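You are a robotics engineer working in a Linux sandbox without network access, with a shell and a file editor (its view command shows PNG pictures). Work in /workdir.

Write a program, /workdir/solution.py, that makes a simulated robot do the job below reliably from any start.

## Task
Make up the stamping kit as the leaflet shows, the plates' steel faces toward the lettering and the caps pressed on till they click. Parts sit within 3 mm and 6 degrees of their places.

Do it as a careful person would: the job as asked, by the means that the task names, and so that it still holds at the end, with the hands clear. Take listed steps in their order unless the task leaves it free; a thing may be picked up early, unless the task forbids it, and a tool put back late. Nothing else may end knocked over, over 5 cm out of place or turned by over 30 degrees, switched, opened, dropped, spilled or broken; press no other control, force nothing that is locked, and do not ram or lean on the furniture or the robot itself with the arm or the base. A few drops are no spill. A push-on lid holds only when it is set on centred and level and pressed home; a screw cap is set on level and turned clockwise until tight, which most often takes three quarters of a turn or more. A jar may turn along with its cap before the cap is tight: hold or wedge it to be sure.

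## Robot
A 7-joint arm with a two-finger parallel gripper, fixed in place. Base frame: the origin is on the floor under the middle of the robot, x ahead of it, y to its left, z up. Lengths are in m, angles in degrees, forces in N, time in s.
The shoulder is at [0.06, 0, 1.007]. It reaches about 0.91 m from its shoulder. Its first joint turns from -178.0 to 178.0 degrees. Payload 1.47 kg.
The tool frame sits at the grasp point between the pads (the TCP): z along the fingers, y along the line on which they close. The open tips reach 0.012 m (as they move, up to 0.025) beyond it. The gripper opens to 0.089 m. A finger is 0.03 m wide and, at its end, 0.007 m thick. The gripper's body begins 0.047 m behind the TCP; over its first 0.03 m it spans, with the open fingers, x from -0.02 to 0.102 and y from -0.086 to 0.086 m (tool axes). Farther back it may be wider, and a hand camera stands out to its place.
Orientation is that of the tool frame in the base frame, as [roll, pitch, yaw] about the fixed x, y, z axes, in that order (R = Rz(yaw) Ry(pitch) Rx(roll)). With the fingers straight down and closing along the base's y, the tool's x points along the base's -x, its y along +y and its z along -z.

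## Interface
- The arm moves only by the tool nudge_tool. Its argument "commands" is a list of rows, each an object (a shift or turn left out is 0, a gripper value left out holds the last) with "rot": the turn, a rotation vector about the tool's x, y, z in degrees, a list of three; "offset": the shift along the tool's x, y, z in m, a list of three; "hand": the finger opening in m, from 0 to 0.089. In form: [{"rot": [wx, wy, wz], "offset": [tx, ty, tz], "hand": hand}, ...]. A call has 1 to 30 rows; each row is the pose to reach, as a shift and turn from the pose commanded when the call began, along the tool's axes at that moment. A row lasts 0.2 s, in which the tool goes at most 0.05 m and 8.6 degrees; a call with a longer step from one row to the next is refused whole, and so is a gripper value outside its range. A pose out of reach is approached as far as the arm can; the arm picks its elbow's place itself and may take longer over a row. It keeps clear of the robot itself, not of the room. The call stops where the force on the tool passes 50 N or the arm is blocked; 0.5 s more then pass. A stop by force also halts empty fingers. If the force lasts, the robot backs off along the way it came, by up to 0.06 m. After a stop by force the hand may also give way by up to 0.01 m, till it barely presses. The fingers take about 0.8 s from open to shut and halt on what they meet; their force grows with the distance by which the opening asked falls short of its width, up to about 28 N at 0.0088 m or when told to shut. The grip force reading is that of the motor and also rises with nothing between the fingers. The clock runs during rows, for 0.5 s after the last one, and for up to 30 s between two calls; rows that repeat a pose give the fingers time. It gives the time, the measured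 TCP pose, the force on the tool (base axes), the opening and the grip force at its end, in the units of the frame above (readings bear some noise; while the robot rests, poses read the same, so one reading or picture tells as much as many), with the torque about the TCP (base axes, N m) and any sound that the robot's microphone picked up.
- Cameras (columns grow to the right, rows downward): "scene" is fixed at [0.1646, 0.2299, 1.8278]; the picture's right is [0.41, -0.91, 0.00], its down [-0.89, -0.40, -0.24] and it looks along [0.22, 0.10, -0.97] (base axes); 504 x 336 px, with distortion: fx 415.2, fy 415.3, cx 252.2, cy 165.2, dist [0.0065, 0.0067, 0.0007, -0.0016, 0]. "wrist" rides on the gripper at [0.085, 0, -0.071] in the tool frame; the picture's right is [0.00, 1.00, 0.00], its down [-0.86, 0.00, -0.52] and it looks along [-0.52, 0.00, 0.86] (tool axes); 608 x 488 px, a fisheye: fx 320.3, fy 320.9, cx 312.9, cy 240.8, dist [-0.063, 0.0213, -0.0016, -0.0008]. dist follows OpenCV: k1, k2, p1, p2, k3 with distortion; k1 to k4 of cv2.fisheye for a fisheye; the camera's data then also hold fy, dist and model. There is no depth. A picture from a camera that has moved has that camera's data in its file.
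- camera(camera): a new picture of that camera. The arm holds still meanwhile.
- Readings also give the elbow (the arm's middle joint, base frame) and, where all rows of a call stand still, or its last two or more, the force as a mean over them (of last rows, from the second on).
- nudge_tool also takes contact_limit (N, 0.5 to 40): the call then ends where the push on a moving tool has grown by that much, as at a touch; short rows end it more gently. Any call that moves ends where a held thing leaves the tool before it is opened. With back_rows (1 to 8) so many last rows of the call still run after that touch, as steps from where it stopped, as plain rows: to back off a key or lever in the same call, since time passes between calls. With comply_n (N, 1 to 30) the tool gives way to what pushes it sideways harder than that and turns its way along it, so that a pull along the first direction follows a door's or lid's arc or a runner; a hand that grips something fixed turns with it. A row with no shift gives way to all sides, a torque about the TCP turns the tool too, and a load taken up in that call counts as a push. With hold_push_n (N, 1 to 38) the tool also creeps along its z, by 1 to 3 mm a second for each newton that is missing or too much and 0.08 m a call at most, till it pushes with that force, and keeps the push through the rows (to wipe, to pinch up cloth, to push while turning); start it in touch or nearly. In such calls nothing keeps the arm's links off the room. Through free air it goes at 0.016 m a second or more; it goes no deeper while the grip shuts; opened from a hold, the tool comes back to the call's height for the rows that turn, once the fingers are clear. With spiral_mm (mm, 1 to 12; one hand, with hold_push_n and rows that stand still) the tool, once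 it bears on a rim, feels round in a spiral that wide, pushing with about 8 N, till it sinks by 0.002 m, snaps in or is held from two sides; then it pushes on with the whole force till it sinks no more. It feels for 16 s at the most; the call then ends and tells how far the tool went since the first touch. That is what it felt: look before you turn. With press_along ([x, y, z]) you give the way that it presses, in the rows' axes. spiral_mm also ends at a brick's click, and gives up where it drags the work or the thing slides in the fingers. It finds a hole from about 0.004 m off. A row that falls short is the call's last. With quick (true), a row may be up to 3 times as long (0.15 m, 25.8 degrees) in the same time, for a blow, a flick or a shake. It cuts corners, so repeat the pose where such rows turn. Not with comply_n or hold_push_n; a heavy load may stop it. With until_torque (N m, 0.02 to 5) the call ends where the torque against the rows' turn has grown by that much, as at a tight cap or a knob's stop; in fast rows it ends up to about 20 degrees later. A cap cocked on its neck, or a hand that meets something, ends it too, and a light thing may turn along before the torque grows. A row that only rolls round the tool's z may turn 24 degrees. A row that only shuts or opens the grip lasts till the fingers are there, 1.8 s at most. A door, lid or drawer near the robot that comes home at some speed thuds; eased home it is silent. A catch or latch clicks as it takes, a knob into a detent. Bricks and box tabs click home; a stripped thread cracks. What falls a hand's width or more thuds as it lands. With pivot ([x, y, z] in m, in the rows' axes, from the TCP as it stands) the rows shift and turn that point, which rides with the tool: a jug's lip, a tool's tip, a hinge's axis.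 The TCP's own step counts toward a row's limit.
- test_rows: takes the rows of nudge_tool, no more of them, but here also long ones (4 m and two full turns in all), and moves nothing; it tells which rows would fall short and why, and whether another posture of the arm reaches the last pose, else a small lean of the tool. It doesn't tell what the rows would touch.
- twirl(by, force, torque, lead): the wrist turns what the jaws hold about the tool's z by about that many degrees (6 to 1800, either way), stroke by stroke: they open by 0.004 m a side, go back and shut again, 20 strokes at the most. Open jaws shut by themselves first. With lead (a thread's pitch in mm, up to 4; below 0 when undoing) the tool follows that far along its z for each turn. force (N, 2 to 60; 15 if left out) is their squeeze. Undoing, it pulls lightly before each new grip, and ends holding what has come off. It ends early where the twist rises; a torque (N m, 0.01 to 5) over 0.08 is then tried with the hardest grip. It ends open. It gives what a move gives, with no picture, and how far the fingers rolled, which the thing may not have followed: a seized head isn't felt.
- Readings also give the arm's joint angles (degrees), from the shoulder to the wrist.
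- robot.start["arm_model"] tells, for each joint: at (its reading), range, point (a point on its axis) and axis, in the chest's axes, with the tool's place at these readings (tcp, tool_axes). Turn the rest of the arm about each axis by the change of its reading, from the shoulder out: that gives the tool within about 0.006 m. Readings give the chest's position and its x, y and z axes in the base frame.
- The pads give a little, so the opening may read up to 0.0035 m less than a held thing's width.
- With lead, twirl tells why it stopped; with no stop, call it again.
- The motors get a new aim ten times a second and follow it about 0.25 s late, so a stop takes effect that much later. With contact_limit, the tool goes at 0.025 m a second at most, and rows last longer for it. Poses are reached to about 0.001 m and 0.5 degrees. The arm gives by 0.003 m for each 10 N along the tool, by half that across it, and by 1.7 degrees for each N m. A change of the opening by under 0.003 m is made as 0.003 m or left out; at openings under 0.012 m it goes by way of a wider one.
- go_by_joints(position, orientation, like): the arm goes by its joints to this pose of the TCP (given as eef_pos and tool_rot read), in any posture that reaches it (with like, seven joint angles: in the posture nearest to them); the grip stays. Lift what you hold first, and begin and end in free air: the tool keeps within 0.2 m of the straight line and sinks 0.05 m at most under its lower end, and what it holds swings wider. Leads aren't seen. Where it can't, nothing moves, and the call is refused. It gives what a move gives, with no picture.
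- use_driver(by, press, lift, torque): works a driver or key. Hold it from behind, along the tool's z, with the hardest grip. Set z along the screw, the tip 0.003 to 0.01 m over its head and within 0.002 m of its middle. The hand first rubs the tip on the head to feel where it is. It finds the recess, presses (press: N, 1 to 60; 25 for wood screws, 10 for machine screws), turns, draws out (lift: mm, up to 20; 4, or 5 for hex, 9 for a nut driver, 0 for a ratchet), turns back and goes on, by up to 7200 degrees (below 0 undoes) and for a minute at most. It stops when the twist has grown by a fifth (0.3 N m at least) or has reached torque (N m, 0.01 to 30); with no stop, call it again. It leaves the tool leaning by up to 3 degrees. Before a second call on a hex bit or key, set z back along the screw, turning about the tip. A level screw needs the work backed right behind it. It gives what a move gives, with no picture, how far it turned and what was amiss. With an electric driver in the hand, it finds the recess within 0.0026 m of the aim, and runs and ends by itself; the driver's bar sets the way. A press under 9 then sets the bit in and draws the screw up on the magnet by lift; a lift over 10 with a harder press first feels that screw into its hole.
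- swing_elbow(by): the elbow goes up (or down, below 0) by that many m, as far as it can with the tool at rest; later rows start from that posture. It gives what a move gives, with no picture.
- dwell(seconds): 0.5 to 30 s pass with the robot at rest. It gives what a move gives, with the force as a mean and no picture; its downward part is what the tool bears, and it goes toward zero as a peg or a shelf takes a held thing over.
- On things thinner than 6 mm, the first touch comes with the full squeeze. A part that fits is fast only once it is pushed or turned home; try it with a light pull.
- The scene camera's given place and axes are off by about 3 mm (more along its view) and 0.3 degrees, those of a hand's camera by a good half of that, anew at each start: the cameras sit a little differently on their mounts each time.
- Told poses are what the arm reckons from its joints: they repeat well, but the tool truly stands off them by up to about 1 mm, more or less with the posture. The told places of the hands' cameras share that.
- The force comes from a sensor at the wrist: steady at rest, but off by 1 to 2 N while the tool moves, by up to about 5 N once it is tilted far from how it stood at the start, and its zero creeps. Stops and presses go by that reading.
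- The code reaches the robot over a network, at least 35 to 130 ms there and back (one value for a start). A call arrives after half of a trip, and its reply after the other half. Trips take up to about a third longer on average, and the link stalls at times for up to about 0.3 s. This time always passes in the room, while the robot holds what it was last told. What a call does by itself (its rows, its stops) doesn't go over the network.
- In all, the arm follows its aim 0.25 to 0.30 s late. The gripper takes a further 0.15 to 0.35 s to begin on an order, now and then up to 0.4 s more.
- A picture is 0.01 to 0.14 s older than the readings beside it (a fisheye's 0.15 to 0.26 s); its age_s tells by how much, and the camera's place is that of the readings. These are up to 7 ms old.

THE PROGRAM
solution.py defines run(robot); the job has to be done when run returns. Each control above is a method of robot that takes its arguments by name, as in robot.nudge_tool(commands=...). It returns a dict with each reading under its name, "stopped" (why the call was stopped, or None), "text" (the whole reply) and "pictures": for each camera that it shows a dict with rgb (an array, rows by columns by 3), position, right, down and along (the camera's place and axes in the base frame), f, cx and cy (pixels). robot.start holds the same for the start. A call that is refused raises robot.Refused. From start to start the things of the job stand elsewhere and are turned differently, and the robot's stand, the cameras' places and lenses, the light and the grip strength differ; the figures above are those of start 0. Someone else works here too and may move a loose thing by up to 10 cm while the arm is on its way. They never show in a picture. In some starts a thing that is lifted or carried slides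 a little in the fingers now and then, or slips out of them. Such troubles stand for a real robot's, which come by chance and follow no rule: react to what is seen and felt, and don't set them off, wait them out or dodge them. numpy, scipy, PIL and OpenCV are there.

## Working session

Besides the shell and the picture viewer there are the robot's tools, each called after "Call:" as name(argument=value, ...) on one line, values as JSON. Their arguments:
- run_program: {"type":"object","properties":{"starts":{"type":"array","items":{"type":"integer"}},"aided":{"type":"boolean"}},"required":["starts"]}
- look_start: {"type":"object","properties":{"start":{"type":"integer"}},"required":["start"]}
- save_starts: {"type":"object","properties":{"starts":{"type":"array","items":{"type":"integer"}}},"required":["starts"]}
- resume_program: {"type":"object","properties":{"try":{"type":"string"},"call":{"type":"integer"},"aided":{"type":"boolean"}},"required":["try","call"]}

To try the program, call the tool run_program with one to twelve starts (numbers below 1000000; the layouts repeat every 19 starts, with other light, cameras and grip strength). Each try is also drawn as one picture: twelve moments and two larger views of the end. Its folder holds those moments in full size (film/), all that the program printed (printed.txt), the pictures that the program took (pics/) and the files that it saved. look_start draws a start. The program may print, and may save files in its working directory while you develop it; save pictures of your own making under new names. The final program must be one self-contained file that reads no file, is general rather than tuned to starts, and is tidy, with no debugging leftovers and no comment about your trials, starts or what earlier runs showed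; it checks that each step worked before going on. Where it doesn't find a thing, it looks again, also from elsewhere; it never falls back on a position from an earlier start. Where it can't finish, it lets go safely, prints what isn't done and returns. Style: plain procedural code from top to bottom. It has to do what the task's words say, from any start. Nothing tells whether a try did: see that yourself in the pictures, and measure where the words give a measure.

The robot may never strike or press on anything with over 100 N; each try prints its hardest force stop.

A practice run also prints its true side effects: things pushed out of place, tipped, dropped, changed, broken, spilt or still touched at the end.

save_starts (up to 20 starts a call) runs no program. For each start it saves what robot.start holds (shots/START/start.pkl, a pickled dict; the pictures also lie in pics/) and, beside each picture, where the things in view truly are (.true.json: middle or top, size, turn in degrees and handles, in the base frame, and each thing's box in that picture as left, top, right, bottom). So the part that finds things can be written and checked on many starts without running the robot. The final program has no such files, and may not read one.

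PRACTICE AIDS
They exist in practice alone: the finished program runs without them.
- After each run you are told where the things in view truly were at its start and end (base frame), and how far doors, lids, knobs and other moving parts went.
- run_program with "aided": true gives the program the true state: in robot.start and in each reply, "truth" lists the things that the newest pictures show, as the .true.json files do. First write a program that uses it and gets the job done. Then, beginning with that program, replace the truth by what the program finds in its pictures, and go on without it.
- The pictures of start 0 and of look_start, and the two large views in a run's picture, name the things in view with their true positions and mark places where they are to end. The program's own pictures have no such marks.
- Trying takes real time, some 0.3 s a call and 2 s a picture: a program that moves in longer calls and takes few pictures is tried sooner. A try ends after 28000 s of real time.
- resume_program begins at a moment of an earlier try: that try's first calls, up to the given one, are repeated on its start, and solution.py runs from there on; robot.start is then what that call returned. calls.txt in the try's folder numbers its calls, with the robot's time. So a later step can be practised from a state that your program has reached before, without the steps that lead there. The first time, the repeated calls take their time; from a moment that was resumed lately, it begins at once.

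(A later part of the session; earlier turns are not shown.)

```bash
cd /workdir && cat src/d_plan.py
```

```text
# ---------------------------------------------------------------- planning

# A plan: its cost, the grasp (position, frame, opening, width), and the tool's last position (None: in the caddy) and frame.
NO_PLAN = (np.inf, None, None, None)


def read_arm_model(start):
    model, axes, origin = start["arm_model"], np.array(start["chest axes"]), np.array(start["chest position"])
    arm.update(rest=np.array(model["at"]), pivots=model["point"] @ axes + origin, axes=unit(model["axis"] @ axes),
               rest_p=model["tcp"] @ axes + origin, rest_R=(model["tool_axes"] @ axes).T)
    arm["shoulder"] = arm["pivots"][1]


def forward(joints):
    """Tool positions and frames for rows of joint angles, with each joint's pivot and axis."""
    R, shift, pivots, axes = np.tile(np.eye(3), (len(joints), 1, 1)), 0.0, [], []
    for pivot, axis, change in zip(arm["pivots"], arm["axes"], np.radians(joints - arm["rest"]).T):
        pivots.append(R @ pivot + shift)
        axes.append(R @ axis)
        R = R @ Rotation.from_rotvec(change[:, None] * axis).as_matrix()
        shift = pivots[-1] - R @ pivot
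    return R @ arm["rest_p"] + shift, R @ arm["rest_R"], np.stack(pivots, 1), np.stack(axes, 1)


def postures(points, frames):
    """Joint angles with the elbow up for tool poses, and their strain: infinite where a pose is out of reach."""
    swing = bearing(points - 0.27 * frames[:, :, 2] - arm["shoulder"])
    heading = bearing(frames[:, :, 0] - frames[:, 2:, 0] * frames[:, :, 2] / (frames[:, 2:, 2] - 1))
    joints = np.tile([0.0, 0, 0, 100, 0, 80, 0], (len(points), 1))
    joints[:, 0], joints[:, 6] = swing, (swing - heading + 180) % 360 - 180
    for _ in range(14):
        p, R, pivots, axes = forward(joints)
        miss = np.c_[points - p, 0.3 * Rotation.from_matrix(frames @ R.transpose(0, 2, 1)).as_rotvec()]
        slopes = np.concatenate([np.cross(axes, p[:, None] - pivots), 0.3 * axes], 2)
        slopes[:, 2] = 0
        step = np.degrees(np.linalg.solve(slopes @ slopes.transpose(0, 2, 1) + 1e-4 * np.eye(7), slopes @ miss[..., None]))[..., 0]
        joints += step / np.maximum(1, abs(step).max(1, keepdims=True) / 20)
    joints[:, 6] = (joints[:, 6] + 180) % 360 - 180
    room = np.minimum(joints - JOINTS[0], JOINTS[1] - joints)
    reached = (room.min(1) > 0) & (np.linalg.norm(miss, axis=1) < 0.001)
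    return joints, np.where(reached, 3 * np.exp(-abs(room) / 10).sum(1) + abs(joints[:, 6]) / 300, np.inf)


def skin(thing, pitch):
    """Points on the faces of a thing's box."""
    points = combinations(*[np.linspace(-0.5, 0.5, int(np.ceil(length / pitch)) + 1) for length in thing["size"]]).T
    return placed(thing, points[abs(points).max(1) > 0.499] * thing["size"])


def hand_points(gap):
    pieces = finger_blocks(gap) + [block(p, np.eye(3), size) for p, size in HAND]
    return np.vstack([skin(piece, 0.008 + 0.11 * max(0, -piece["p"][2])) for piece in pieces])


def distance(thing, points):
    """Signed distance of points from a thing."""
    local = (points - thing["p"]) @ thing["R"]
    if thing.get("kind") in ROUND:
        radial = np.hypot(local[:, 0], local[:, 1])
        excess = [np.c_[radial - ends[:, 0].max(), abs(local[:, 2] - (ends[0, 2] + ends[-1, 2]) / 2) - np.ptp(ends[:, 2]) / 2]
                  for ends, _ in thing["sections"]]
    else:
        excess = [abs(local) - thing["size"] / 2]
    return np.min([np.linalg.norm(np.maximum(e, 0), axis=1) + np.minimum(e.max(1), 0) for e in excess], 0)


def solids(but=None):
    """Everything that stands on the table, except the flat mats."""
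    things = known_parts() + world["rack"] + world["heaps"] + [world["caddy"], world["leaflet"]]
    return [thing for thing in things if thing is not but]


def ground(places):
    """The height of the table or the mat at places (x, y)."""
    return world["table"] + MAT * np.any([spacing(mat, places) < 0.002 for mat in world["mats"]], 0)


def cell_of(places):
    index = np.round((places[..., :2] - GRID[0, 0]) / CELL).astype(int)
    return tuple(np.moveaxis(np.clip(index, 0, np.array(GRID.shape[:2]) - 1), -1, 0))


def clearances(points, frames, shape, things):
    """For each tool pose, how far the shape's points stay from the table, the walls, the mats and each of the things."""
    cloud = points[:, None] + shape @ frames.transpose(0, 2, 1)
    gaps = [cloud[..., 2].min(1) - world["table"], world["walls"][cell_of(cloud)].min(1) - 0.02]
    for thing in world["mats"] + things:
        reach = abs(thing["R"]) @ thing["size"] / 2 + 0.03
        near = abs(cloud[..., 2] - thing["p"][2]) < reach[2]
        near[near] = (abs(cloud[near][:, :2] - thing["p"][:2]) < reach[:2]).all(1)
        gap = np.full(near.shape, 0.05)
        gap[near] = distance(thing, cloud[near]) - 0.008 * (thing is world["leaflet"])
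        gaps.append(gap.min(1))
    return np.array(gaps).T


def judge(points, frames, gap, things, least=0.001, backs=(0, 0.02, 0.045)):
    """The cost of bringing the hand to each pose along its fingers: infinite where it would touch or not reach."""
    shape, cost = hand_points(gap), np.full(len(points), np.inf)
    able = np.flatnonzero(points[:, 2] + (frames[:, 2] @ shape.T).min(1) > world["table"] + least)
    if len(able):
        cost[able] = postures(points[able], frames[able])[1]
    able = np.flatnonzero(cost < np.inf)
    for chunk in (able[k:k + 200] for k in range(0, len(able), 200)):
        gaps = np.min([clearances(points[chunk] - back * frames[chunk, :, 2], frames[chunk], shape, things) for back in backs], 0)
        risk = 12 * np.exp(-np.maximum(gaps - least, 0) / 0.004)
        risk[:, 0] *= 0.4
        risk[:, 2:2 + len(world["mats"])] *= 0.4
        cost[chunk] += np.where(gaps.min(1) > least, risk.sum(1), np.inf)
    return cost


def plan_seating(part, seat):
    """The plan that takes an upright round part straight to its seat."""
    _, _, tip, width = SEATING[part["kind"]]
    lean, higher, spin = combinations((0, 8, -8, 16, -16, 24, -24), (0, 0.002, 0.004), range(0, 360, 10))
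    frames = tool_frame(spin, lean)
    points = (tip + higher - part["size"][2] / 2)[:, None] * UP - TIP * frames[:, :, 2]
    give = judge(placed(seat, points), seat["R"] @ frames, width + 0.009, solids(part)) + abs(lean) / 2 + higher / 0.0005
    ends = np.repeat(np.arange(0, len(give), 36) + give.reshape(-1, 36).argmin(1), 36)
    best = NO_PLAN
    for spare, worry in SPARES:
        cost = judge(placed(part, points), part["R"] @ frames, width + spare, solids(part)) + give[ends] + worry
        k = cost.argmin()
        if cost[k] < best[0]:
            grasp = (placed(part, points[k]), part["R"] @ frames[k], width + spare, width)
            best = (cost[k], grasp, None, seat["R"] @ frames[ends[k]])
    return best


def free_spots(part):
    """The best places to put a part down, with their cost. Only what lies between the big things is surely table."""
    places = GRID[::4, ::4].reshape(-1, 2)
    known = world["mats"] + world["heaps"] + [world["caddy"], world["leaflet"]]
    hull = cv2.convexHull(np.float32(np.vstack([placed(thing, corners(thing["size"]))[:, :2] for thing in known])))
    places = places[[cv2.pointPolygonTest(hull, place, True) > 0.015 for place in places.tolist()]]
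    room = np.min([spacing(thing, places) for thing in solids(part) + world["shunned"]], 0)
    edge = np.min([abs(spacing(mat, places)) for mat in world["mats"]], 0)
    bare = cv2.blur(world["bare"], (9, 9))[cell_of(places)]
    behind = (places - world["leaflet"]["p"][:2]) @ unit(world["leaflet"]["R"][:2, 1]) > -0.08
    cost = 30 * np.exp(-room / 0.02) + 20 * np.exp(-edge / 0.012) + 4 * (1 - bare) + 3 * np.linalg.norm(places - part["p"][:2], axis=1)
    cost += ((np.linalg.norm(places - arm["shoulder"][:2], axis=1) - 0.5) / 0.12) ** 2
    order = []
    for k in np.argsort(cost):
        if room[k] > 0.03 and edge[k] > 0.02 and not behind[k] and all(np.linalg.norm(places[k] - places[j]) > 0.02 for j in order):
            order.append(k)
    return places[order[:40]], cost[order[:40]]


def round_holds(part):
    """Ways to hold a round part, by a waist or by its ends."""
    ways = []
    for height, width in WAISTS[part["kind"]]:
        lean, side, depth = combinations(np.arange(-180, 180, 7.5), np.arange(-2, 3) * 0.004, (0.004, 0.008))
        ways.append((width, height - part["size"][2] / 2, tool_frame(0, lean), side, depth, 3 * (width < 0.02)))
    end, side, depth = combinations((90, -90), np.arange(-3, 4) * 0.004, (0.004, 0.008))
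    ways.append((part["size"][2], 0, turn("x", end[:, None]) @ tool_frame(0), side, depth, 8))
    for width, height, frames, side, depth, cost in ways:
        offsets = height * UP - side[:, None] * frames[:, :, 0] - (tip_reach(width) - depth)[:, None] * frames[:, :, 2]
        yield width, frames, offsets, cost + (side / 0.006) ** 2 + (0.008 - depth) / 0.002


def flat_holds(part):
    """Ways to hold a flat part: by its faces from any edge, or across its long edges with the tips level with the far face."""
    half, leans = part["size"] / 2, (0, 10, -10, 20, -20, 32, -32, 45, -45, 58, -58)
    edge, along, depth, lean, spin = combinations((0, 90, 180, 270), (0, 0.4, -0.4, 0.8, -0.8), (0.022, 0.015, 0.008), leans, (0, 180))
    sides = turn("y", edge[:, None])
    frames = sides @ tool_frame(spin, lean)
    tips = (sides[:, :, 0] * along[:, None] + sides[:, :, 2]) * half - depth[:, None] * sides[:, :, 2]
    yield 2 * half[1], frames, tips - TIP * frames[:, :, 2], 8 * abs(along) + ((0.022 - depth) / 0.004) ** 2 + abs(lean) / 5
    face, along, lean, spin = combinations((90, -90), (0, 0.35, -0.35, 0.7, -0.7), leans, (0, 180))
    sides = turn("x", face[:, None])
    frames = sides @ tool_frame(spin, lean)
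    tips = (sides[:, :, 0] * along[:, None] - 0.8 * sides[:, :, 2]) * half + PAD * np.sign(lean)[:, None] * frames[:, :, 0]
    yield 2 * half[2], frames, tips - tip_reach(2 * half[2]) * frames[:, :, 2], 8 + 8 * abs(along) + abs(lean) / 15


def holds(part):
    """The ways to hold a part in which only the pads touch it: width, then tool frames and TCPs in its frame, and costs."""
    for width, frames, offsets, cost in flat_holds(part) if part["kind"] in FLAT else round_holds(part):
        cloud = offsets[:, None] + hand_points(width + 0.003) @ frames.transpose(0, 2, 1)
        free = np.array([distance(dict(part, p=np.zeros(3), R=np.eye(3)), points).min() > 0.0005 for points in cloud])
        yield width, frames[free], offsets[free], cost[free]


def plan_flat(part, k):
    """The plan that takes a flat part to its seat or, as a step toward that, stands it on end in its slot or lays it down."""
    ways = list(holds(part))
    widths = np.concatenate([np.full(len(way[1]), way[0]) for way in ways])
    frames, offsets, worry = (np.concatenate([way[n] for way in ways]) for n in (1, 2, 3))

    def costs(thing, spare, wanted):
        cost, R = np.full(len(widths), np.inf), thing["R"] @ frames
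        for width, *_ in ways:
            some = wanted & (widths == width) & (R[:, 2, 2] < -0.3)
            cost[some] = judge(placed(thing, offsets[some]), R[some], width + spare, solids(part), 0.0005)
        return cost

    takes = np.array([costs(part, spare, True) + more + worry for spare, more in SPARES])
    take = takes.min(0)
    ends = [seat_of(k, flip) for flip in FLIPS[:1 if part["kind"] == "plate" else 4]]
    gives = [costs(end, 0.009, take < np.inf) for end in ends]
    further = np.arange(len(ends)) * 2.0
    if np.min(take + gives) > 35:
        mat, size = world["mats"][1], part["size"]
        ends += [seat_of(k, turn("y", 90) @ flip) for flip in FLIPS]
        lying = turn("x", 90 * np.sign(part["R"][2, 1] + 1e-9))
        if all(spacing(mat, other["p"][:2]) > 0 for other in world["parts"] if other is not part):
            ends += [dict(part, p=mat["p"] + UP * (MAT + size[1]) / 2, R=turn("z", yaw) @ lying) for yaw in range(0, 360, 30)]
        gives, further = np.array([costs(end, 0.009, True) for end in ends]), np.r_[further, np.full(len(ends) - len(further), np.inf)]
        for _ in range(2):
            further = np.minimum(further, 25 + (gives + worry + (gives + further[:, None]).min(0)).min(1))
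    total = take + gives + further[:, None]
    end, hold = np.unravel_index(total.argmin(), total.shape)
    grasp = (placed(part, offsets[hold]), part["R"] @ frames[hold], widths[hold] + SPARES[takes[:, hold].argmin()][0], widths[hold])
    lies = abs(ends[end]["R"][2, 1]) > 0.5
    return total.min(), grasp, placed(ends[end], offsets[hold]) if lies else None, ends[end]["R"] @ frames[hold]


def put_leans(part, width, frames, offsets):
    """For each hold, the cost, the hand's lean and the TCP's height for putting the part down upright or else lying."""
    leans = np.arange(-60, 61, 3.75)
    ups = tool_frame(0, leans)[:, 2]
    vertical = ups @ frames.transpose(0, 2, 1)
    surface = np.vstack([points for points, _ in part["sections"]])
    resting = (vertical @ offsets[..., None])[..., 0] - (vertical @ surface.T).min(2)
    fall = np.maximum(0.002 - (ups @ hand_points(width + 0.012).T).min(1) - resting, 0)
    tilts = angle(vertical, UP)
    cost = np.where(tilts < 12, (tilts / 5) ** 2, np.where(abs(tilts - 90) < 2, 40, np.inf))
    cost = np.where(fall < 0.007, cost + fall / 0.001 + (leans / 30) ** 2, np.inf)
    best = np.arange(len(cost)), cost.argmin(1)
    return cost[best], leans[best[1]], (resting + fall)[best]


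def plan_putting(part, width, frame, offset):
    """Where to put a round part down from a hold; if it comes to lie, then so that it can be stood up from there."""
    (worry,), (lean,), (height,) = put_leans(part, width, frame[None], offset[None])
    spots, cost = free_spots(part)
    if not len(spots) or worry == np.inf:
        return np.inf, None, None
    index, heading = combinations(range(len(spots)), range(0, 360, 15))
    spots, frames = np.c_[spots, ground(spots)][index.astype(int)], tool_frame(heading, lean)
    poses = frames @ frame.T
    points = spots + poses @ offset * [1, 1, 0] + height * UP
    cost = cost[index.astype(int)] + judge(points, frames, width + 0.012, solids(part))
    if abs(poses[0, 2, 2]) < 0.5:
        nexts = [tool_frame(bearing(-np.sign(slant) * poses[:, :, 2]), slant) for slant in (58, -32)]
        cost += np.min([judge(spots + 0.024 * UP - 0.02 * R[:, :, 2], R, 0.045, solids(part)) for R in nexts], 0).clip(0, 60)
    k = cost.argmin()
    return cost[k], points[k], frames[k]


def plan_staging(part):
    """The plan to put a round part down elsewhere: upright if the hand can turn that far, else lying."""
    options = []
    for width, frames, offsets, worry in holds(part):
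        worry = worry + put_leans(part, width, frames, offsets)[0]
        hold, spin = combinations(np.flatnonzero(worry < np.inf), range(0, 360, 15))
        poses = part["R"] @ turn("z", spin[:, None])
        R = poses @ frames[hold.astype(int)]
        steep = (R[:, 2, 2] < -0.47) & (abs(R[:, 2, 1]) < 0.55)
        hold, R = hold[steep].astype(int), R[steep]
        points = part["p"] + (poses[steep] @ offsets[hold, :, None])[..., 0]
        for spare, more in SPARES:
            cost = judge(points, R, width + spare, solids(part)) + worry[hold] + more + 3 * (1 + R[:, 2, 2]) + 8 * R[:, 2, 1] ** 2
            options += [(cost[k], (points[k], R[k], width + spare, width), frames[hold[k]], offsets[hold[k]])
                        for k in np.argsort(cost)[:4] if cost[k] < np.inf]
    best = NO_PLAN
    for cost, grasp, frame, offset in sorted(options, key=lambda option: option[0]):
        if cost + 15 < best[0]:
            worry, p, R = plan_putting(part, grasp[3], frame, offset)
            best = min(best, (cost + worry, grasp, p, R), key=lambda plan: plan[0])
    return best


def plan_round(part, k):
    direct = plan_seating(part, seat_of(k)) if tilt(part) < 7 else NO_PLAN
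    staged = plan_staging(part) if direct[0] > 22 else NO_PLAN
    return direct if direct[0] < staged[0] + 5 else staged


def plan_route(p, R, gap):
    """Way points from here to a pose: up, across by turning the joints evenly, and down. The first clear one, or the best."""
    shape = hand_points(gap)
    if arm["held"]:
        shape = np.vstack([shape, skin(arm["held"], 0.01)])
    ends, frames = np.array([arm["p"], p]), np.array([arm["R"], R])
    inward, things, best = unit((arm["shoulder"] - ends) * [1, 1, 0]), solids(), (-np.inf, None)
    enough = min(0.018, clearances(ends, frames, shape, things).min() - 0.001)
    for height, pull in sorted(combinations(np.arange(0.075, 0.4, 0.03), (0, 0.04, 0.1, 0.18)).T.tolist(), key=sum):
        vias = ends.copy()
        vias[:, 2] = np.maximum(ends[:, 2], world["table"] + height - (frames[:, 2] @ shape.T).min(1))
        vias += inward * np.minimum(pull, np.linalg.norm((vias - arm["shoulder"])[:, :2], axis=1) - 0.38).clip(0)[:, None]
        joints, strain = postures(vias, frames)
        count = 2 + int(max(abs(joints[1] - joints[0]).max() / 5, np.linalg.norm(vias[1] - vias[0]) / 0.025))
        points, turns = forward(np.linspace(*joints, count))[:2]
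        points[:, 2] = np.linspace(*vias[:, 2], count)
        points[[0, -1]], turns[[0, -1]] = vias, frames
        legs = np.linspace(ends, vias, 7)[1:]
        room = min(clearances(points, turns, shape, things).min() - 0.018,
                   clearances(legs.reshape(-1, 3), np.tile(frames, (6, 1, 1)), shape, things).min() - enough)
        room = min(room, 0) - 0.01 * (strain.sum() == np.inf)
        if room > best[0]:
            best = (room, (points, turns, joints[1]))
        if room == 0:
            break
    return best[1]
```

```bash
cd /workdir && cat src/e_move.py
```

```text
# ---------------------------------------------------------------- moving and looking

def note(reply):
    """Keeps the readings of a reply, and notices a click or the loss of the held part."""
    arm.update(p=np.array(reply["eef_pos"], float), R=turn("xyz", reply["tool_rot"]), gap=reply["finger_gap"],
               stopped=reply["stopped"])
    arm["clicked"] |= any(word in str(reply.get("heard")) for word in ("snap", "click"))
    if arm["held"] and arm["gap"] < 0.4 * arm["width"]:
        world["parts"].append(arm["taken"])
        arm["held"], world["stale"] = None, True


def nudge(rows, **options):
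    note(arm["robot"].nudge_tool(commands=rows, **options))


def grip(gap):
    nudge([{"hand": float(min(gap, WIDE))}])


def follow(points, frames, step=0.04, **options):
    """Leads the tool through the poses in rows that are short enough; False if it was stopped."""
    left = list(zip(points, frames))
    for _ in range(12):
        rows, p, R = [], arm["p"], arm["R"]
        while left and len(rows) < 30 and np.linalg.norm(turn_between(arm["R"], R)) < 150:
            spin = turn_between(R, left[0][1])
            share = 1 / max(1, np.ceil(max(np.linalg.norm(left[0][0] - p) / step, np.linalg.norm(spin) / 7.5)))
            p, R = p + share * (left[0][0] - p), R @ Rotation.from_rotvec(share * spin, degrees=True).as_matrix()
            rows.append({"offset": ((p - arm["p"]) @ arm["R"]).tolist(), "rot": turn_between(arm["R"], R).tolist()})
            left = left[1:] if share == 1 else left
        nudge(rows, **options)
        if arm["stopped"] or not left:
            break
    return not arm["stopped"]


def move(p, R=None, **options):
    return follow([p], [arm["R"] if R is None else R], **options)


def is_at(p, R, shift, degrees):
    return np.linalg.norm(arm["p"] - p) < shift and np.linalg.norm(turn_between(arm["R"], R)) < degrees


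def settle(p, R):
    """Takes out the small error with which a move ends."""
    for _ in range(3):
        if is_at(p, R, 0.0003, 0.3) or not move(p, R):
            break


def swing_to(p, R):
    """Goes by the joints to a pose in free air, into the posture with the elbow up."""
    try:
        note(arm["robot"].go_by_joints(position=list(p), like=postures(p[None], R[None])[0][0].tolist(),
                                       orientation=Rotation.from_matrix(R).as_euler("xyz", degrees=True).tolist()))
    except arm["robot"].Refused:
        return False
    return True


def travel(p, R, gap=None):
    """Goes to a pose over the things, changing the opening on the way; False if it didn't get there as it set out."""
    held = arm["held"]
    points, frames, _ = plan_route(p, R, arm["gap"] if gap is None else gap)
    if gap is not None and abs(gap - arm["gap"]) > 0.002:
        if not is_at(points[0], frames[0], 0.003, 3) and not move(points[0]):
            return False
        grip(gap)
    if not follow([*points, p], [*frames, R]):
        return False
    if not is_at(p, R, 0.008, 4):
        high = max(p[2], world["table"] + 0.3) * UP
        if not (move(arm["p"] * [1, 1, 0] + high) and swing_to(p * [1, 1, 0] + high, R) and move(p, R)):
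            return False
    return is_at(p, R, 0.008, 4) and arm["held"] is held


def carried():
    """The held part where it is now."""
    return dict(arm["held"], p=arm["p"] + arm["R"] @ arm["held"]["p"], R=arm["R"] @ arm["held"]["R"])


def look():
    """A view from where the hand is, once it is still; the held part is blanked out, except in "unblanked"."""
    nudge([{}, {}])
    view = new_view(arm["robot"].camera(camera="wrist")["pictures"]["wrist"], arm["p"], arm["R"], arm["gap"])
    view["unblanked"] = view["free"].copy()
    if arm["held"]:
        for points, _ in arm["held"]["sections"]:
            pixels = project(view, placed(carried(), points * 1.08))
            cv2.fillConvexPoly(view["free"], cv2.convexHull(pixels.round().astype(np.int32)), 0)
    return view


def look_closely(thing, count, reach=0.2, views=()):
    """Adds that many views of a thing, each from a side that differs from the earlier ones."""
    heading, height, roll, far = combinations(range(0, 360, 15), (48, 58, 70), (0, 25, -25, 50, -50), (1, 1.3))
    frames = tool_frame(heading, height - 59) @ Rotation.from_rotvec(np.radians(roll)[:, None] * CAMERA_AXIS).as_matrix()
    backs = -frames @ CAMERA_AXIS
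    eyes = thing["p"] + (reach * far)[:, None] * backs
    points, gap = eyes - frames @ CAMERA, arm["gap"] if arm["held"] else WIDE
    cost = judge(points, frames, gap, solids(), 0.02, (0,)) + abs(roll) / 25 + (height - 48) / 12 + 6 * (far - 1)
    spots = placed(thing, corners(thing["size"]) * [0.5, 0.5, 0.6] + [0, 0, 0.15 * thing["size"][2]])
    for k in np.flatnonzero(cost < np.inf):
        cost[k] += 6 * hidden(spots, eyes[k], solids(thing)).mean()
    normal = thing["R"][:, 1] * (thing.get("kind") in FLAT)
    cost += 10 * np.clip(0.45 - abs(backs @ normal), 0, 1)
    views, wanted = list(views), len(views) + count
    for _ in range(count + 2):
        earlier = [unit(view["eye"] - thing["p"]) for view in views]
        alike = sum(np.clip(70 - angle(backs, back), 0, 70) ** 2 / 300 + 4 * (backs @ normal * (back @ normal) > 0) for back in earlier)
        k = np.argmin(cost + alike + np.linalg.norm(turn_between(arm["R"], frames), axis=1) / 300)
        if len(views) < wanted and cost[k] < np.inf:
            cost[k] = np.inf
            if travel(points[k], frames[k], None if arm["held"] else WIDE):
                views.append(look())
    return views


def overlook(azimuth, radius, lean):
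    """The pose high over the table from which the camera surveys it."""
    return arm["shoulder"] + turn("z", azimuth) @ [radius, 0, 0.07], tool_frame(azimuth, lean)


def first_look():
    """Calibrates the camera by the fingers and finds roughly where the caddy and the leaflet stand."""
    grip(WIDE)
    move(np.r_[arm["p"][:2], max(arm["p"][2], arm["shoulder"][2] + 0.11)])
    views = []
    for azimuth, radius, lean in ((15, 0.42, 40), (-10, 0.36, 30), (40, 0.32, 25), (-40, 0.32, 25), (70, 0.3, 25)):
        pose = overlook(azimuth, radius, lean)
        if swing_to(*pose) or move(*pose):
            views.append(look())
            calibrate(views, (12, 8, 5, 3, 2, 2))
        if len(views) > 1 and any(read_fixtures(views, height) for height in TABLE_HEIGHTS[:2 * len(views) - 3]):
            return True
    return False


def survey():
    """Looks the table over from many places, each time from slightly other ones, and builds the world anew."""
    middle = bearing(world["caddy"]["p"] - arm["shoulder"]) + (0, 6, -6)[world["surveys"] % 3]
    places = [(middle + a, 0.42, 40) for a in (-36, -12, 12, 36)] + [(middle + a, 0.30, 22) for a in (42, 14, -14, -42)]
    far = [look() for place in places if travel(*overlook(*place), None if arm["held"] else WIDE)]
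    world["surveys"] += 1
    if len(far) < 3 or not read_fixtures(far, world["table"]):
        return False
    find_mats(far)
    near = look_closely(world["caddy"], 3, 0.28)
    blank_leaflet(near)
    if not world["set"] and not arm["held"]:
        calibrate(far + near, (4, 3, 2, 2), world["caddy"])
        world["table"] = world["caddy"]["p"][2] - CADDY[2] / 2
    caddy = dict(world["caddy"], p=np.r_[world["caddy"]["p"][:2], world["table"] + CADDY[2] / 2])
    move_caddy(fit(caddy, near + far, [0.003, 0.003, 0, 0, 0, 1], (4, 2, 2), world["set"].values()))
    read_parts(far + near)
    if len(known_parts()) + bool(arm["held"]) < len(KIT):
        more = [view for mat in world["mats"] for view in look_closely(mat, 3, 0.28)]
        blank_leaflet(more)
        read_parts(far + near + more)
    world["stale"] = False
    return True
```

```bash
cd /workdir && cat src/f_job.py
```

```text
# ---------------------------------------------------------------- the job

def seat_of(k, stance=np.eye(3)):
    """The part of a step as it is to stand or, turned by the stance, as it may stand there in between."""
    kind, colour, x, y = KIT[k]
    seat = new_part(kind, colour, placed(world["caddy"], np.array([x, y, CADDY[2] / 2 - DEPTH])), world["caddy"]["R"] @ stance)
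    if kind in ("head", "cap"):
        seat["p"][:2] = world["set"][k % 3]["p"][:2]
    seat["p"][2] += SEATING[kind][0] + abs(stance[2]) @ seat["size"] / 2
    return seat


def is_seated(part, k, shift=0.004):
    """Whether a part's middle and top are where they belong, and a plate faces the right way."""
    seat, top = seat_of(k), part["size"] * UP / 2
    facing = part["kind"] != "plate" or angle(part["R"][:, 1], seat["R"][:, 1]) < 10
    off = max(np.linalg.norm(part["p"] - seat["p"]), 0.9 * np.linalg.norm(placed(part, top) - placed(seat, top)))
    return facing and off < shift


def forget(part):
    world["parts"] = [other for other in world["parts"] if other is not part]


def near_parts(part, reach):
    return [other for other in world["parts"] if other is not part and np.linalg.norm(other["p"] - part["p"]) < reach]


def vanished(part, views):
    """Whether the views show the bare ground through the place where the part was."""
    spots = placed(part, (corners([0.3, 0.3, 0.3]) + [0, 0, 0.2 * (part["kind"] in FLAT)]) * part["size"])
    bare = []
    for view in views:
        pixels = project(view, spots)
        visible = (sample(view["free"], pixels) > 0.99) & ~hidden(spots, view["eye"], solids(part))
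        bare += list(sample(view["is"]["ground"], pixels)[visible])
    return len(bare) > 5 and np.mean(bare) > 0.75


def pose_of(part, views):
    """The part fitted anew to the views, and let down on the table, mat or caddy if it is nearly there."""
    if part["kind"] in FLAT:
        found = pose_flat(part, [part["p"]], views, solids(part))
    else:
        found = pose_round(part["kind"], part["colour"], part["p"], views, solids(part))
    above = min(foot(found) - world["table"] - np.array([0, MAT, CADDY[2]]), key=abs)
    return dict(found, p=found["p"] - UP * above * (abs(above) < 0.003))


def examine(part, wary):
    """Measures a part and its neighbours from close by; False if it is not there or, when wary, a neighbour is gone."""
    views = look_closely(part, 2)
    if not views or (wary and any(vanished(other, views) for other in near_parts(part, 0.16))):
        return False
    found = pose_of(part, views)
    if found["match"] < 0.6 or tilt(found) > 5:
        views = look_closely(found if found["match"] > 0.3 else part, 1, views=views)
        found = pose_of(part, views)
    if found["match"] < 0.4:
        world["doubts"].append((name_of(part), part["p"]))
    if found["match"] < 0.3 or any(np.linalg.norm(other["p"] - found["p"]) < 0.015 for other in near_parts(part, 0.1)):
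        return False
    part.update(found)
    for other in near_parts(part, 0.085):
        found = pose_of(other, views)
        if found["match"] > 0.5 and found["seen"] > 40 and np.linalg.norm(found["p"] - other["p"]) < 0.015:
            other.update(found)
    return True


def locate(k, wary):
    """The part for a step, freshly measured; the table is surveyed again when things aren't where they were."""
    for _ in range(4):
        surveyed = world["stale"] and survey()
        known, seat = [part for part in world["parts"] if name_of(part) == KIT[k][:2]], seat_of(k)
        if known:
            part = min(known, key=lambda part: tilt(part) / 90 - part["match"] + part.get("tries", 0) / 4
                       - 9 * (np.linalg.norm(part["p"] - seat["p"]) < 0.025))
            if examine(part, wary and not surveyed):
                return part
        wary, world["stale"] = False, True
    return None


def back_off(way):
    move(arm["p"] - way * arm["R"][:, 2], step=0.02)


def drift(part, view):
    """How far the view shows a part to lie off its known place, on the level; None if it isn't there."""
    R = turn("z", bearing(arm["R"][:, 1]))
    level = dict(part, R=R, sections=[(points @ part["R"].T @ R, colour) for points, colour in part["sections"]])
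    seen = fit(level, [view], [0.002, 0.001 if part["kind"] in FLAT else 0.002, 0, 0, 0, 0], (7, 4, 2, 2), solids(part))
    least = 0.45 if vanished(part, [view]) else 0.15 * (seen["seen"] > 20)
    if seen["match"] < least or np.linalg.norm(seen["p"] - part["p"]) > 0.005:
        return None
    shift = (seen["p"] - part["p"]) * (seen["match"] > 0.35)
    return shift * min(1, np.linalg.norm(shift) / 0.003)


def by_edges(part, width):
    return part["kind"] in FLAT and width > 2 * part["size"][1]


def pick(part, p, R, opening, width):
    """Checks the part once more from just before the grasp, takes it and lifts it."""
    if not travel(p - 0.04 * R[:, 2], R, opening):
        return False
    shift, world["stale"] = drift(part, look()), True
    if shift is None:
        return False
    p, part["p"] = p + shift, part["p"] + shift
    settle(p - 0.04 * R[:, 2], R)
    move(p, R, step=0.01, contact_limit=6)
    if np.linalg.norm(arm["p"] - p) < 0.004:
        if by_edges(part, width):
            ahead = (tip_reach(width) - tip_reach(opening)) * R[:, 2]      # the tips come forward as they shut
            move(p + ahead + 0.003 * R[:, 2], R, step=0.002, contact_limit=2.5)
            settle(arm["p"] - ahead, R)
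        grip(0)
        if abs(arm["gap"] - width) < min(0.005, 0.6 * width):
            arm.update(held=dict(part, p=(part["p"] - arm["p"]) @ arm["R"] * [1, 0, 1], R=R.T @ part["R"]), taken=part, width=width)
            forget(part)
            world["stale"] = False
            move(arm["p"] + 0.04 * UP, step=0.01)
            return bool(arm["held"])
        grip(opening)
    back_off(0.04)
    return False


def let_go():
    """Opens a little and draws the hand back along its fingers; gives the part as it was left."""
    part, arm["held"] = carried(), None
    grip(arm["width"] + 0.009)
    back_off(0.045)
    return part


def put_down(p, R):
    """Lowers the held part till it touches and lets it go; a spot where it doesn't touch at that height is shunned."""
    if not travel(p + 0.03 * UP, R):
        return
    free = move(p + 0.006 * UP, R, step=0.004, contact_limit=4) and move(p - 0.008 * UP, R, step=0.002, contact_limit=3)
    if arm["held"] and not free and arm["p"][2] < p[2] + 0.012:
        part = let_go()
        world["parts"].append(dict(part, R=np.eye(3)) if tilt(part) < 20 and part["kind"] in ROUND else part)
    elif arm["held"]:
        world["shunned"].append(block(carried()["p"], np.eye(3), [0.04] * 3))
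        move(p + 0.03 * UP, R, step=0.01)


def put_aside():
    """Puts the held part down on a free spot as it is held or, failing that, where it was taken."""
    for _ in range(3):
        held = arm["held"]
        if held and held["kind"] in ROUND:
            cost, p, R = plan_putting(carried(), arm["width"], held["R"].T, -held["p"] @ held["R"])
            if cost < np.inf:
                put_down(p, R)
    if arm["held"]:
        R = arm["taken"]["R"] @ arm["held"]["R"].T
        put_down(arm["taken"]["p"] - R @ arm["held"]["p"], R)


def tool_at(seat, R):
    """The tool pose, turned as little as may be from R, that has the held part in its seat."""
    frame = R @ arm["held"]["R"]
    R = (seat["R"] if seat["kind"] in FLAT else turn("z", bearing(frame[:, 1]) - 90)) @ arm["held"]["R"].T
    return seat["p"] - R @ arm["held"]["p"], R


def take_aim(k, least):
    """From over the seat, measures the caddy, the barrel under a head or cap, and the part in the fingers."""
    view, standing = look(), list(world["set"].values())
    caddy = fit(world["caddy"], [view], [0.002, 0.002, 0, 0, 0, 0.5], (7, 4, 2, 2), standing)
    if caddy["match"] < least or not arm["held"]:
        return False
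    move_caddy(caddy)
    if KIT[k][0] in ("head", "cap"):
        barrel = world["set"][k % 3]
        found = fit(barrel, [view], [0.001, 0.001, 0, 0, 0, 0], (4, 2, 2), solids(barrel))
        if found["match"] > 0.3 and is_seated(found, k % 3, 0.0025):
            barrel["p"] = found["p"]
    check_hold(dict(view, free=view["unblanked"]))
    return True


def check_hold(view):
    """Notes how the part has moved in the fingers; one that is held by its faces is seen only edge on."""
    part = found = carried()
    if part["kind"] in ROUND:
        found = best_match(fit(dict(part, p=part["p"] - slide * UP), [view], [0.0003, 0.0003, 0.003, 0, 0, 0], (5, 3, 2))
                           for slide in (0, 0.004, 0.008, 0.012))
        found["p"] = part["p"] + (found["p"] - part["p"]) * UP * (part["p"][2] - found["p"][2] > 0.0015)
    elif by_edges(part, arm["width"]):
        found = fit(part, [view], [0.003, 0.001, 0.0003, 0, 0, 3], (10, 6, 3, 2))
    if found is not part and found["match"] > 0.3:
        arm["held"].update(p=(found["p"] - arm["p"]) @ arm["R"], R=arm["R"].T @ found["R"])


def feel_foot():
    """Touches the caddy's top with the held part, to feel how far it stands out of the fingers."""
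    start, top = arm["p"], world["caddy"]["p"][2] + CADDY[2] / 2
    if not move(start + (top - 0.006 - foot(carried())) * UP, step=0.002, contact_limit=2.5) and arm["held"]:
        arm["held"]["p"] = arm["held"]["p"] + (top - foot(carried())) * UP @ arm["R"]
    move(arm["p"] + 0.02 * UP, step=0.01)


def push(force, rows=5, **options):
    nudge([{}] * rows, hold_push_n=force, press_along=(-UP @ arm["R"]).tolist(), **options)


def lower_in(p, R, kind):
    """Lowers the held part to its seat, with a light push where it catches; False if it stays on the rim."""
    slid, gentle = (0.009, 0.5) if kind in FLAT else (0, 1)
    over, height = p + (SEATING[kind][1] + 0.004 + slid) * UP, np.inf
    if move(over + 0.012 * UP, R, step=0.01) and move(over, R, step=0.005, contact_limit=4):
        settle(over, R)
    if arm["held"]:
        move(p - 0.003 * UP, R, step=0.003 * gentle, contact_limit=5 * gentle)
    while arm["held"] and p[2] + 0.003 < arm["p"][2] < height - 0.001:
        height = arm["p"][2]
        push(9 * gentle, 8)
    if arm["p"][2] > p[2] + 0.004 + slid:
        move(arm["p"] + 0.02 * UP, step=0.01)
        return False
    return bool(arm["held"])


def insert(k, R):
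    """Takes the held part over its seat, lowers it in and lets it go; where it doesn't go in, it is tried nearby."""
    kind, surveys = KIT[k][0], world["surveys"]
    stance = np.round(world["caddy"]["R"].T @ R @ arm["held"]["R"]) if kind in FLAT else np.eye(3)
    for x, y in ((0, 0), (0, 0), (1, 0), (-1, 0), (0, 1), (0, -1), (1, 1), (-1, -1), (1, -1), (-1, 1), (2, 0), (-2, 0)):
        if not arm["held"]:
            break
        p, R = tool_at(seat_of(k, stance), R)
        if not travel(p + (SEATING[kind][1] + 0.028) * UP - 0.011 * (kind in FLAT) * world["caddy"]["R"][:, 1], R):
            break
        if not take_aim(k, 0.42 if world["surveys"] == surveys else 0.25):
            if arm["held"]:
                survey()
            continue
        if kind in FLAT:
            feel_foot()
        if arm["held"]:
            p, R = tool_at(seat_of(k, stance), R)
            if lower_in(p + turn("z", bearing(R[:, 1])) @ [0.0013 * y, 0.0018 * x, 0], R, kind):
                let_go()
                confirm(k, stance)
                return True
    return False


def confirm(k, stance):
    """Looks whether the part just let go stands in its seat. If not, or if it had to be turned up, it needs a closer look."""
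    seat = seat_of(k, stance)
    found = fit(seat, [look()], [0.002, 0.002, 0, 3, 3 * (seat["kind"] in ROUND), 0], (7, 4, 2, 2), solids())
    if found["match"] > 0.25 and is_seated(found, k) and tilt(arm["taken"]) < 15:
        world["set"][k] = dict(found, R=seat["R"]) if seat["kind"] in ROUND else found
    else:
        world["parts"].append(dict(seat, match=0.0))


def press_cap(k):
    """Presses on the middle of the cap with the shut finger tips, harder and harder, until it clicks."""
    top = world["set"][k]["p"] + UP * (world["set"][k]["size"][2] / 2 + 0.002)
    heading, lean = combinations(range(0, 360, 15), (0, 10, -10, 20, -20))
    frames = tool_frame(heading, lean)
    points = top - TIP * frames[:, :, 2] + 0.014 * np.sign(lean)[:, None] * frames[:, :, 0]
    cost = judge(points + 0.01 * UP, frames, 0, solids(world["set"][k])) + abs(lean)
    best = np.argmin(cost + np.linalg.norm(turn_between(arm["R"], frames), axis=1) / 30)
    p, R = points[best], frames[best]
    if not travel(p + 0.015 * UP, R, 0):
        return
    settle(p + 0.015 * UP, R)
    move(p - 0.006 * UP, R, step=0.005, contact_limit=4)
    for force in (8, 14, 20, 26, 32, 38):
        if not arm["clicked"] and abs(arm["p"][2] - p[2]) < 0.02:
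            push(force)
    move(p + 0.02 * UP, R, step=0.01)


def do_step(k):
    """Gets one part into its seat, setting it down and taking it anew on the way if it can't be taken there as it is."""
    arm["clicked"] = False
    for attempt in range(10):
        part = locate(k, attempt % 2 == 0)
        if part is None:
            return False
        part["tries"] = part.get("tries", 0) + 1
        if is_seated(part, k, 0.004 + 0.002 * (part["tries"] > 3)):
            forget(part)
            world["set"][k] = part
        else:
            cost, grasp, p, R = plan_flat(part, k) if part["kind"] in FLAT else plan_round(part, k)
            if cost == np.inf:
                world["stale"] = attempt % 2 == 1
            elif pick(part, *grasp):
                if p is None:
                    insert(k, R)
                else:
                    put_down(p, R)
        if arm["held"]:
            put_aside()
        if arm["held"]:
            return False
        if k in world["set"] and KIT[k][0] == "cap":
            press_cap(k)
            if not arm["clicked"]:
                world["parts"].append(dict(world["set"].pop(k), match=0.0))
        if k in world["set"]:
            return True
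    return False


def inspect():
    """Looks the kit over; a polish, plate or scraper that is no longer seen in its seat counts as loose again."""
    views = look_closely(world["caddy"], 3, 0.26)
    if views:
        move_caddy(fit(world["caddy"], views, [0.002, 0.002, 0, 0, 0, 0.5], (7, 4, 2, 2), world["set"].values()))
        for k, part in list(world["set"].items()):
            found = fit(part, views, [0.002, 0.002, 0.002, 3, 3, 1 * (part["kind"] in FLAT)], (5, 3, 2, 2), solids(part))
            if part["kind"] in ("polish", *FLAT) and (vanished(part, views) or not is_seated(found, k)):
                world["parts"].append(world["set"].pop(k))


def make_up_kit():
    """Does the leaflet's steps in order, and once more those that are left or that the last look finds undone."""
    for last in (False, True):
        for k, (kind, *_) in enumerate(KIT):
            if k not in world["set"] and not arm["held"] and (kind not in ("head", "cap") or k - 3 in world["set"]):
                do_step(k)
        if not last and not arm["held"]:
            inspect()


def run(robot):
    arm.clear()
    world.clear()
    arm.update(robot=robot, held=None, clicked=False)
    world.update(mount=np.zeros(6), set={}, parts=[], rack=[], mats=[], heaps=[], shunned=[], doubts=[], surveys=0)
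    note(robot.start)
    read_arm_model(robot.start)
    if first_look() and (survey() or survey()):
        try:
            make_up_kit()
        except robot.Refused as refusal:
            print("A move was refused:", refusal)
        if arm["held"]:
            move(arm["p"] * [1, 1, 0] + world["table"] * UP, step=0.004, contact_limit=4)
            let_go()
        travel(*overlook(bearing(world["caddy"]["p"] - arm["shoulder"]), 0.36, 10))
    undone = [f"{colour} {kind}" for k, (kind, colour, _, _) in enumerate(KIT) if k not in world["set"]]
    print("Not done: " + ", ".join(undone) if undone else "The kit is made up.")
```

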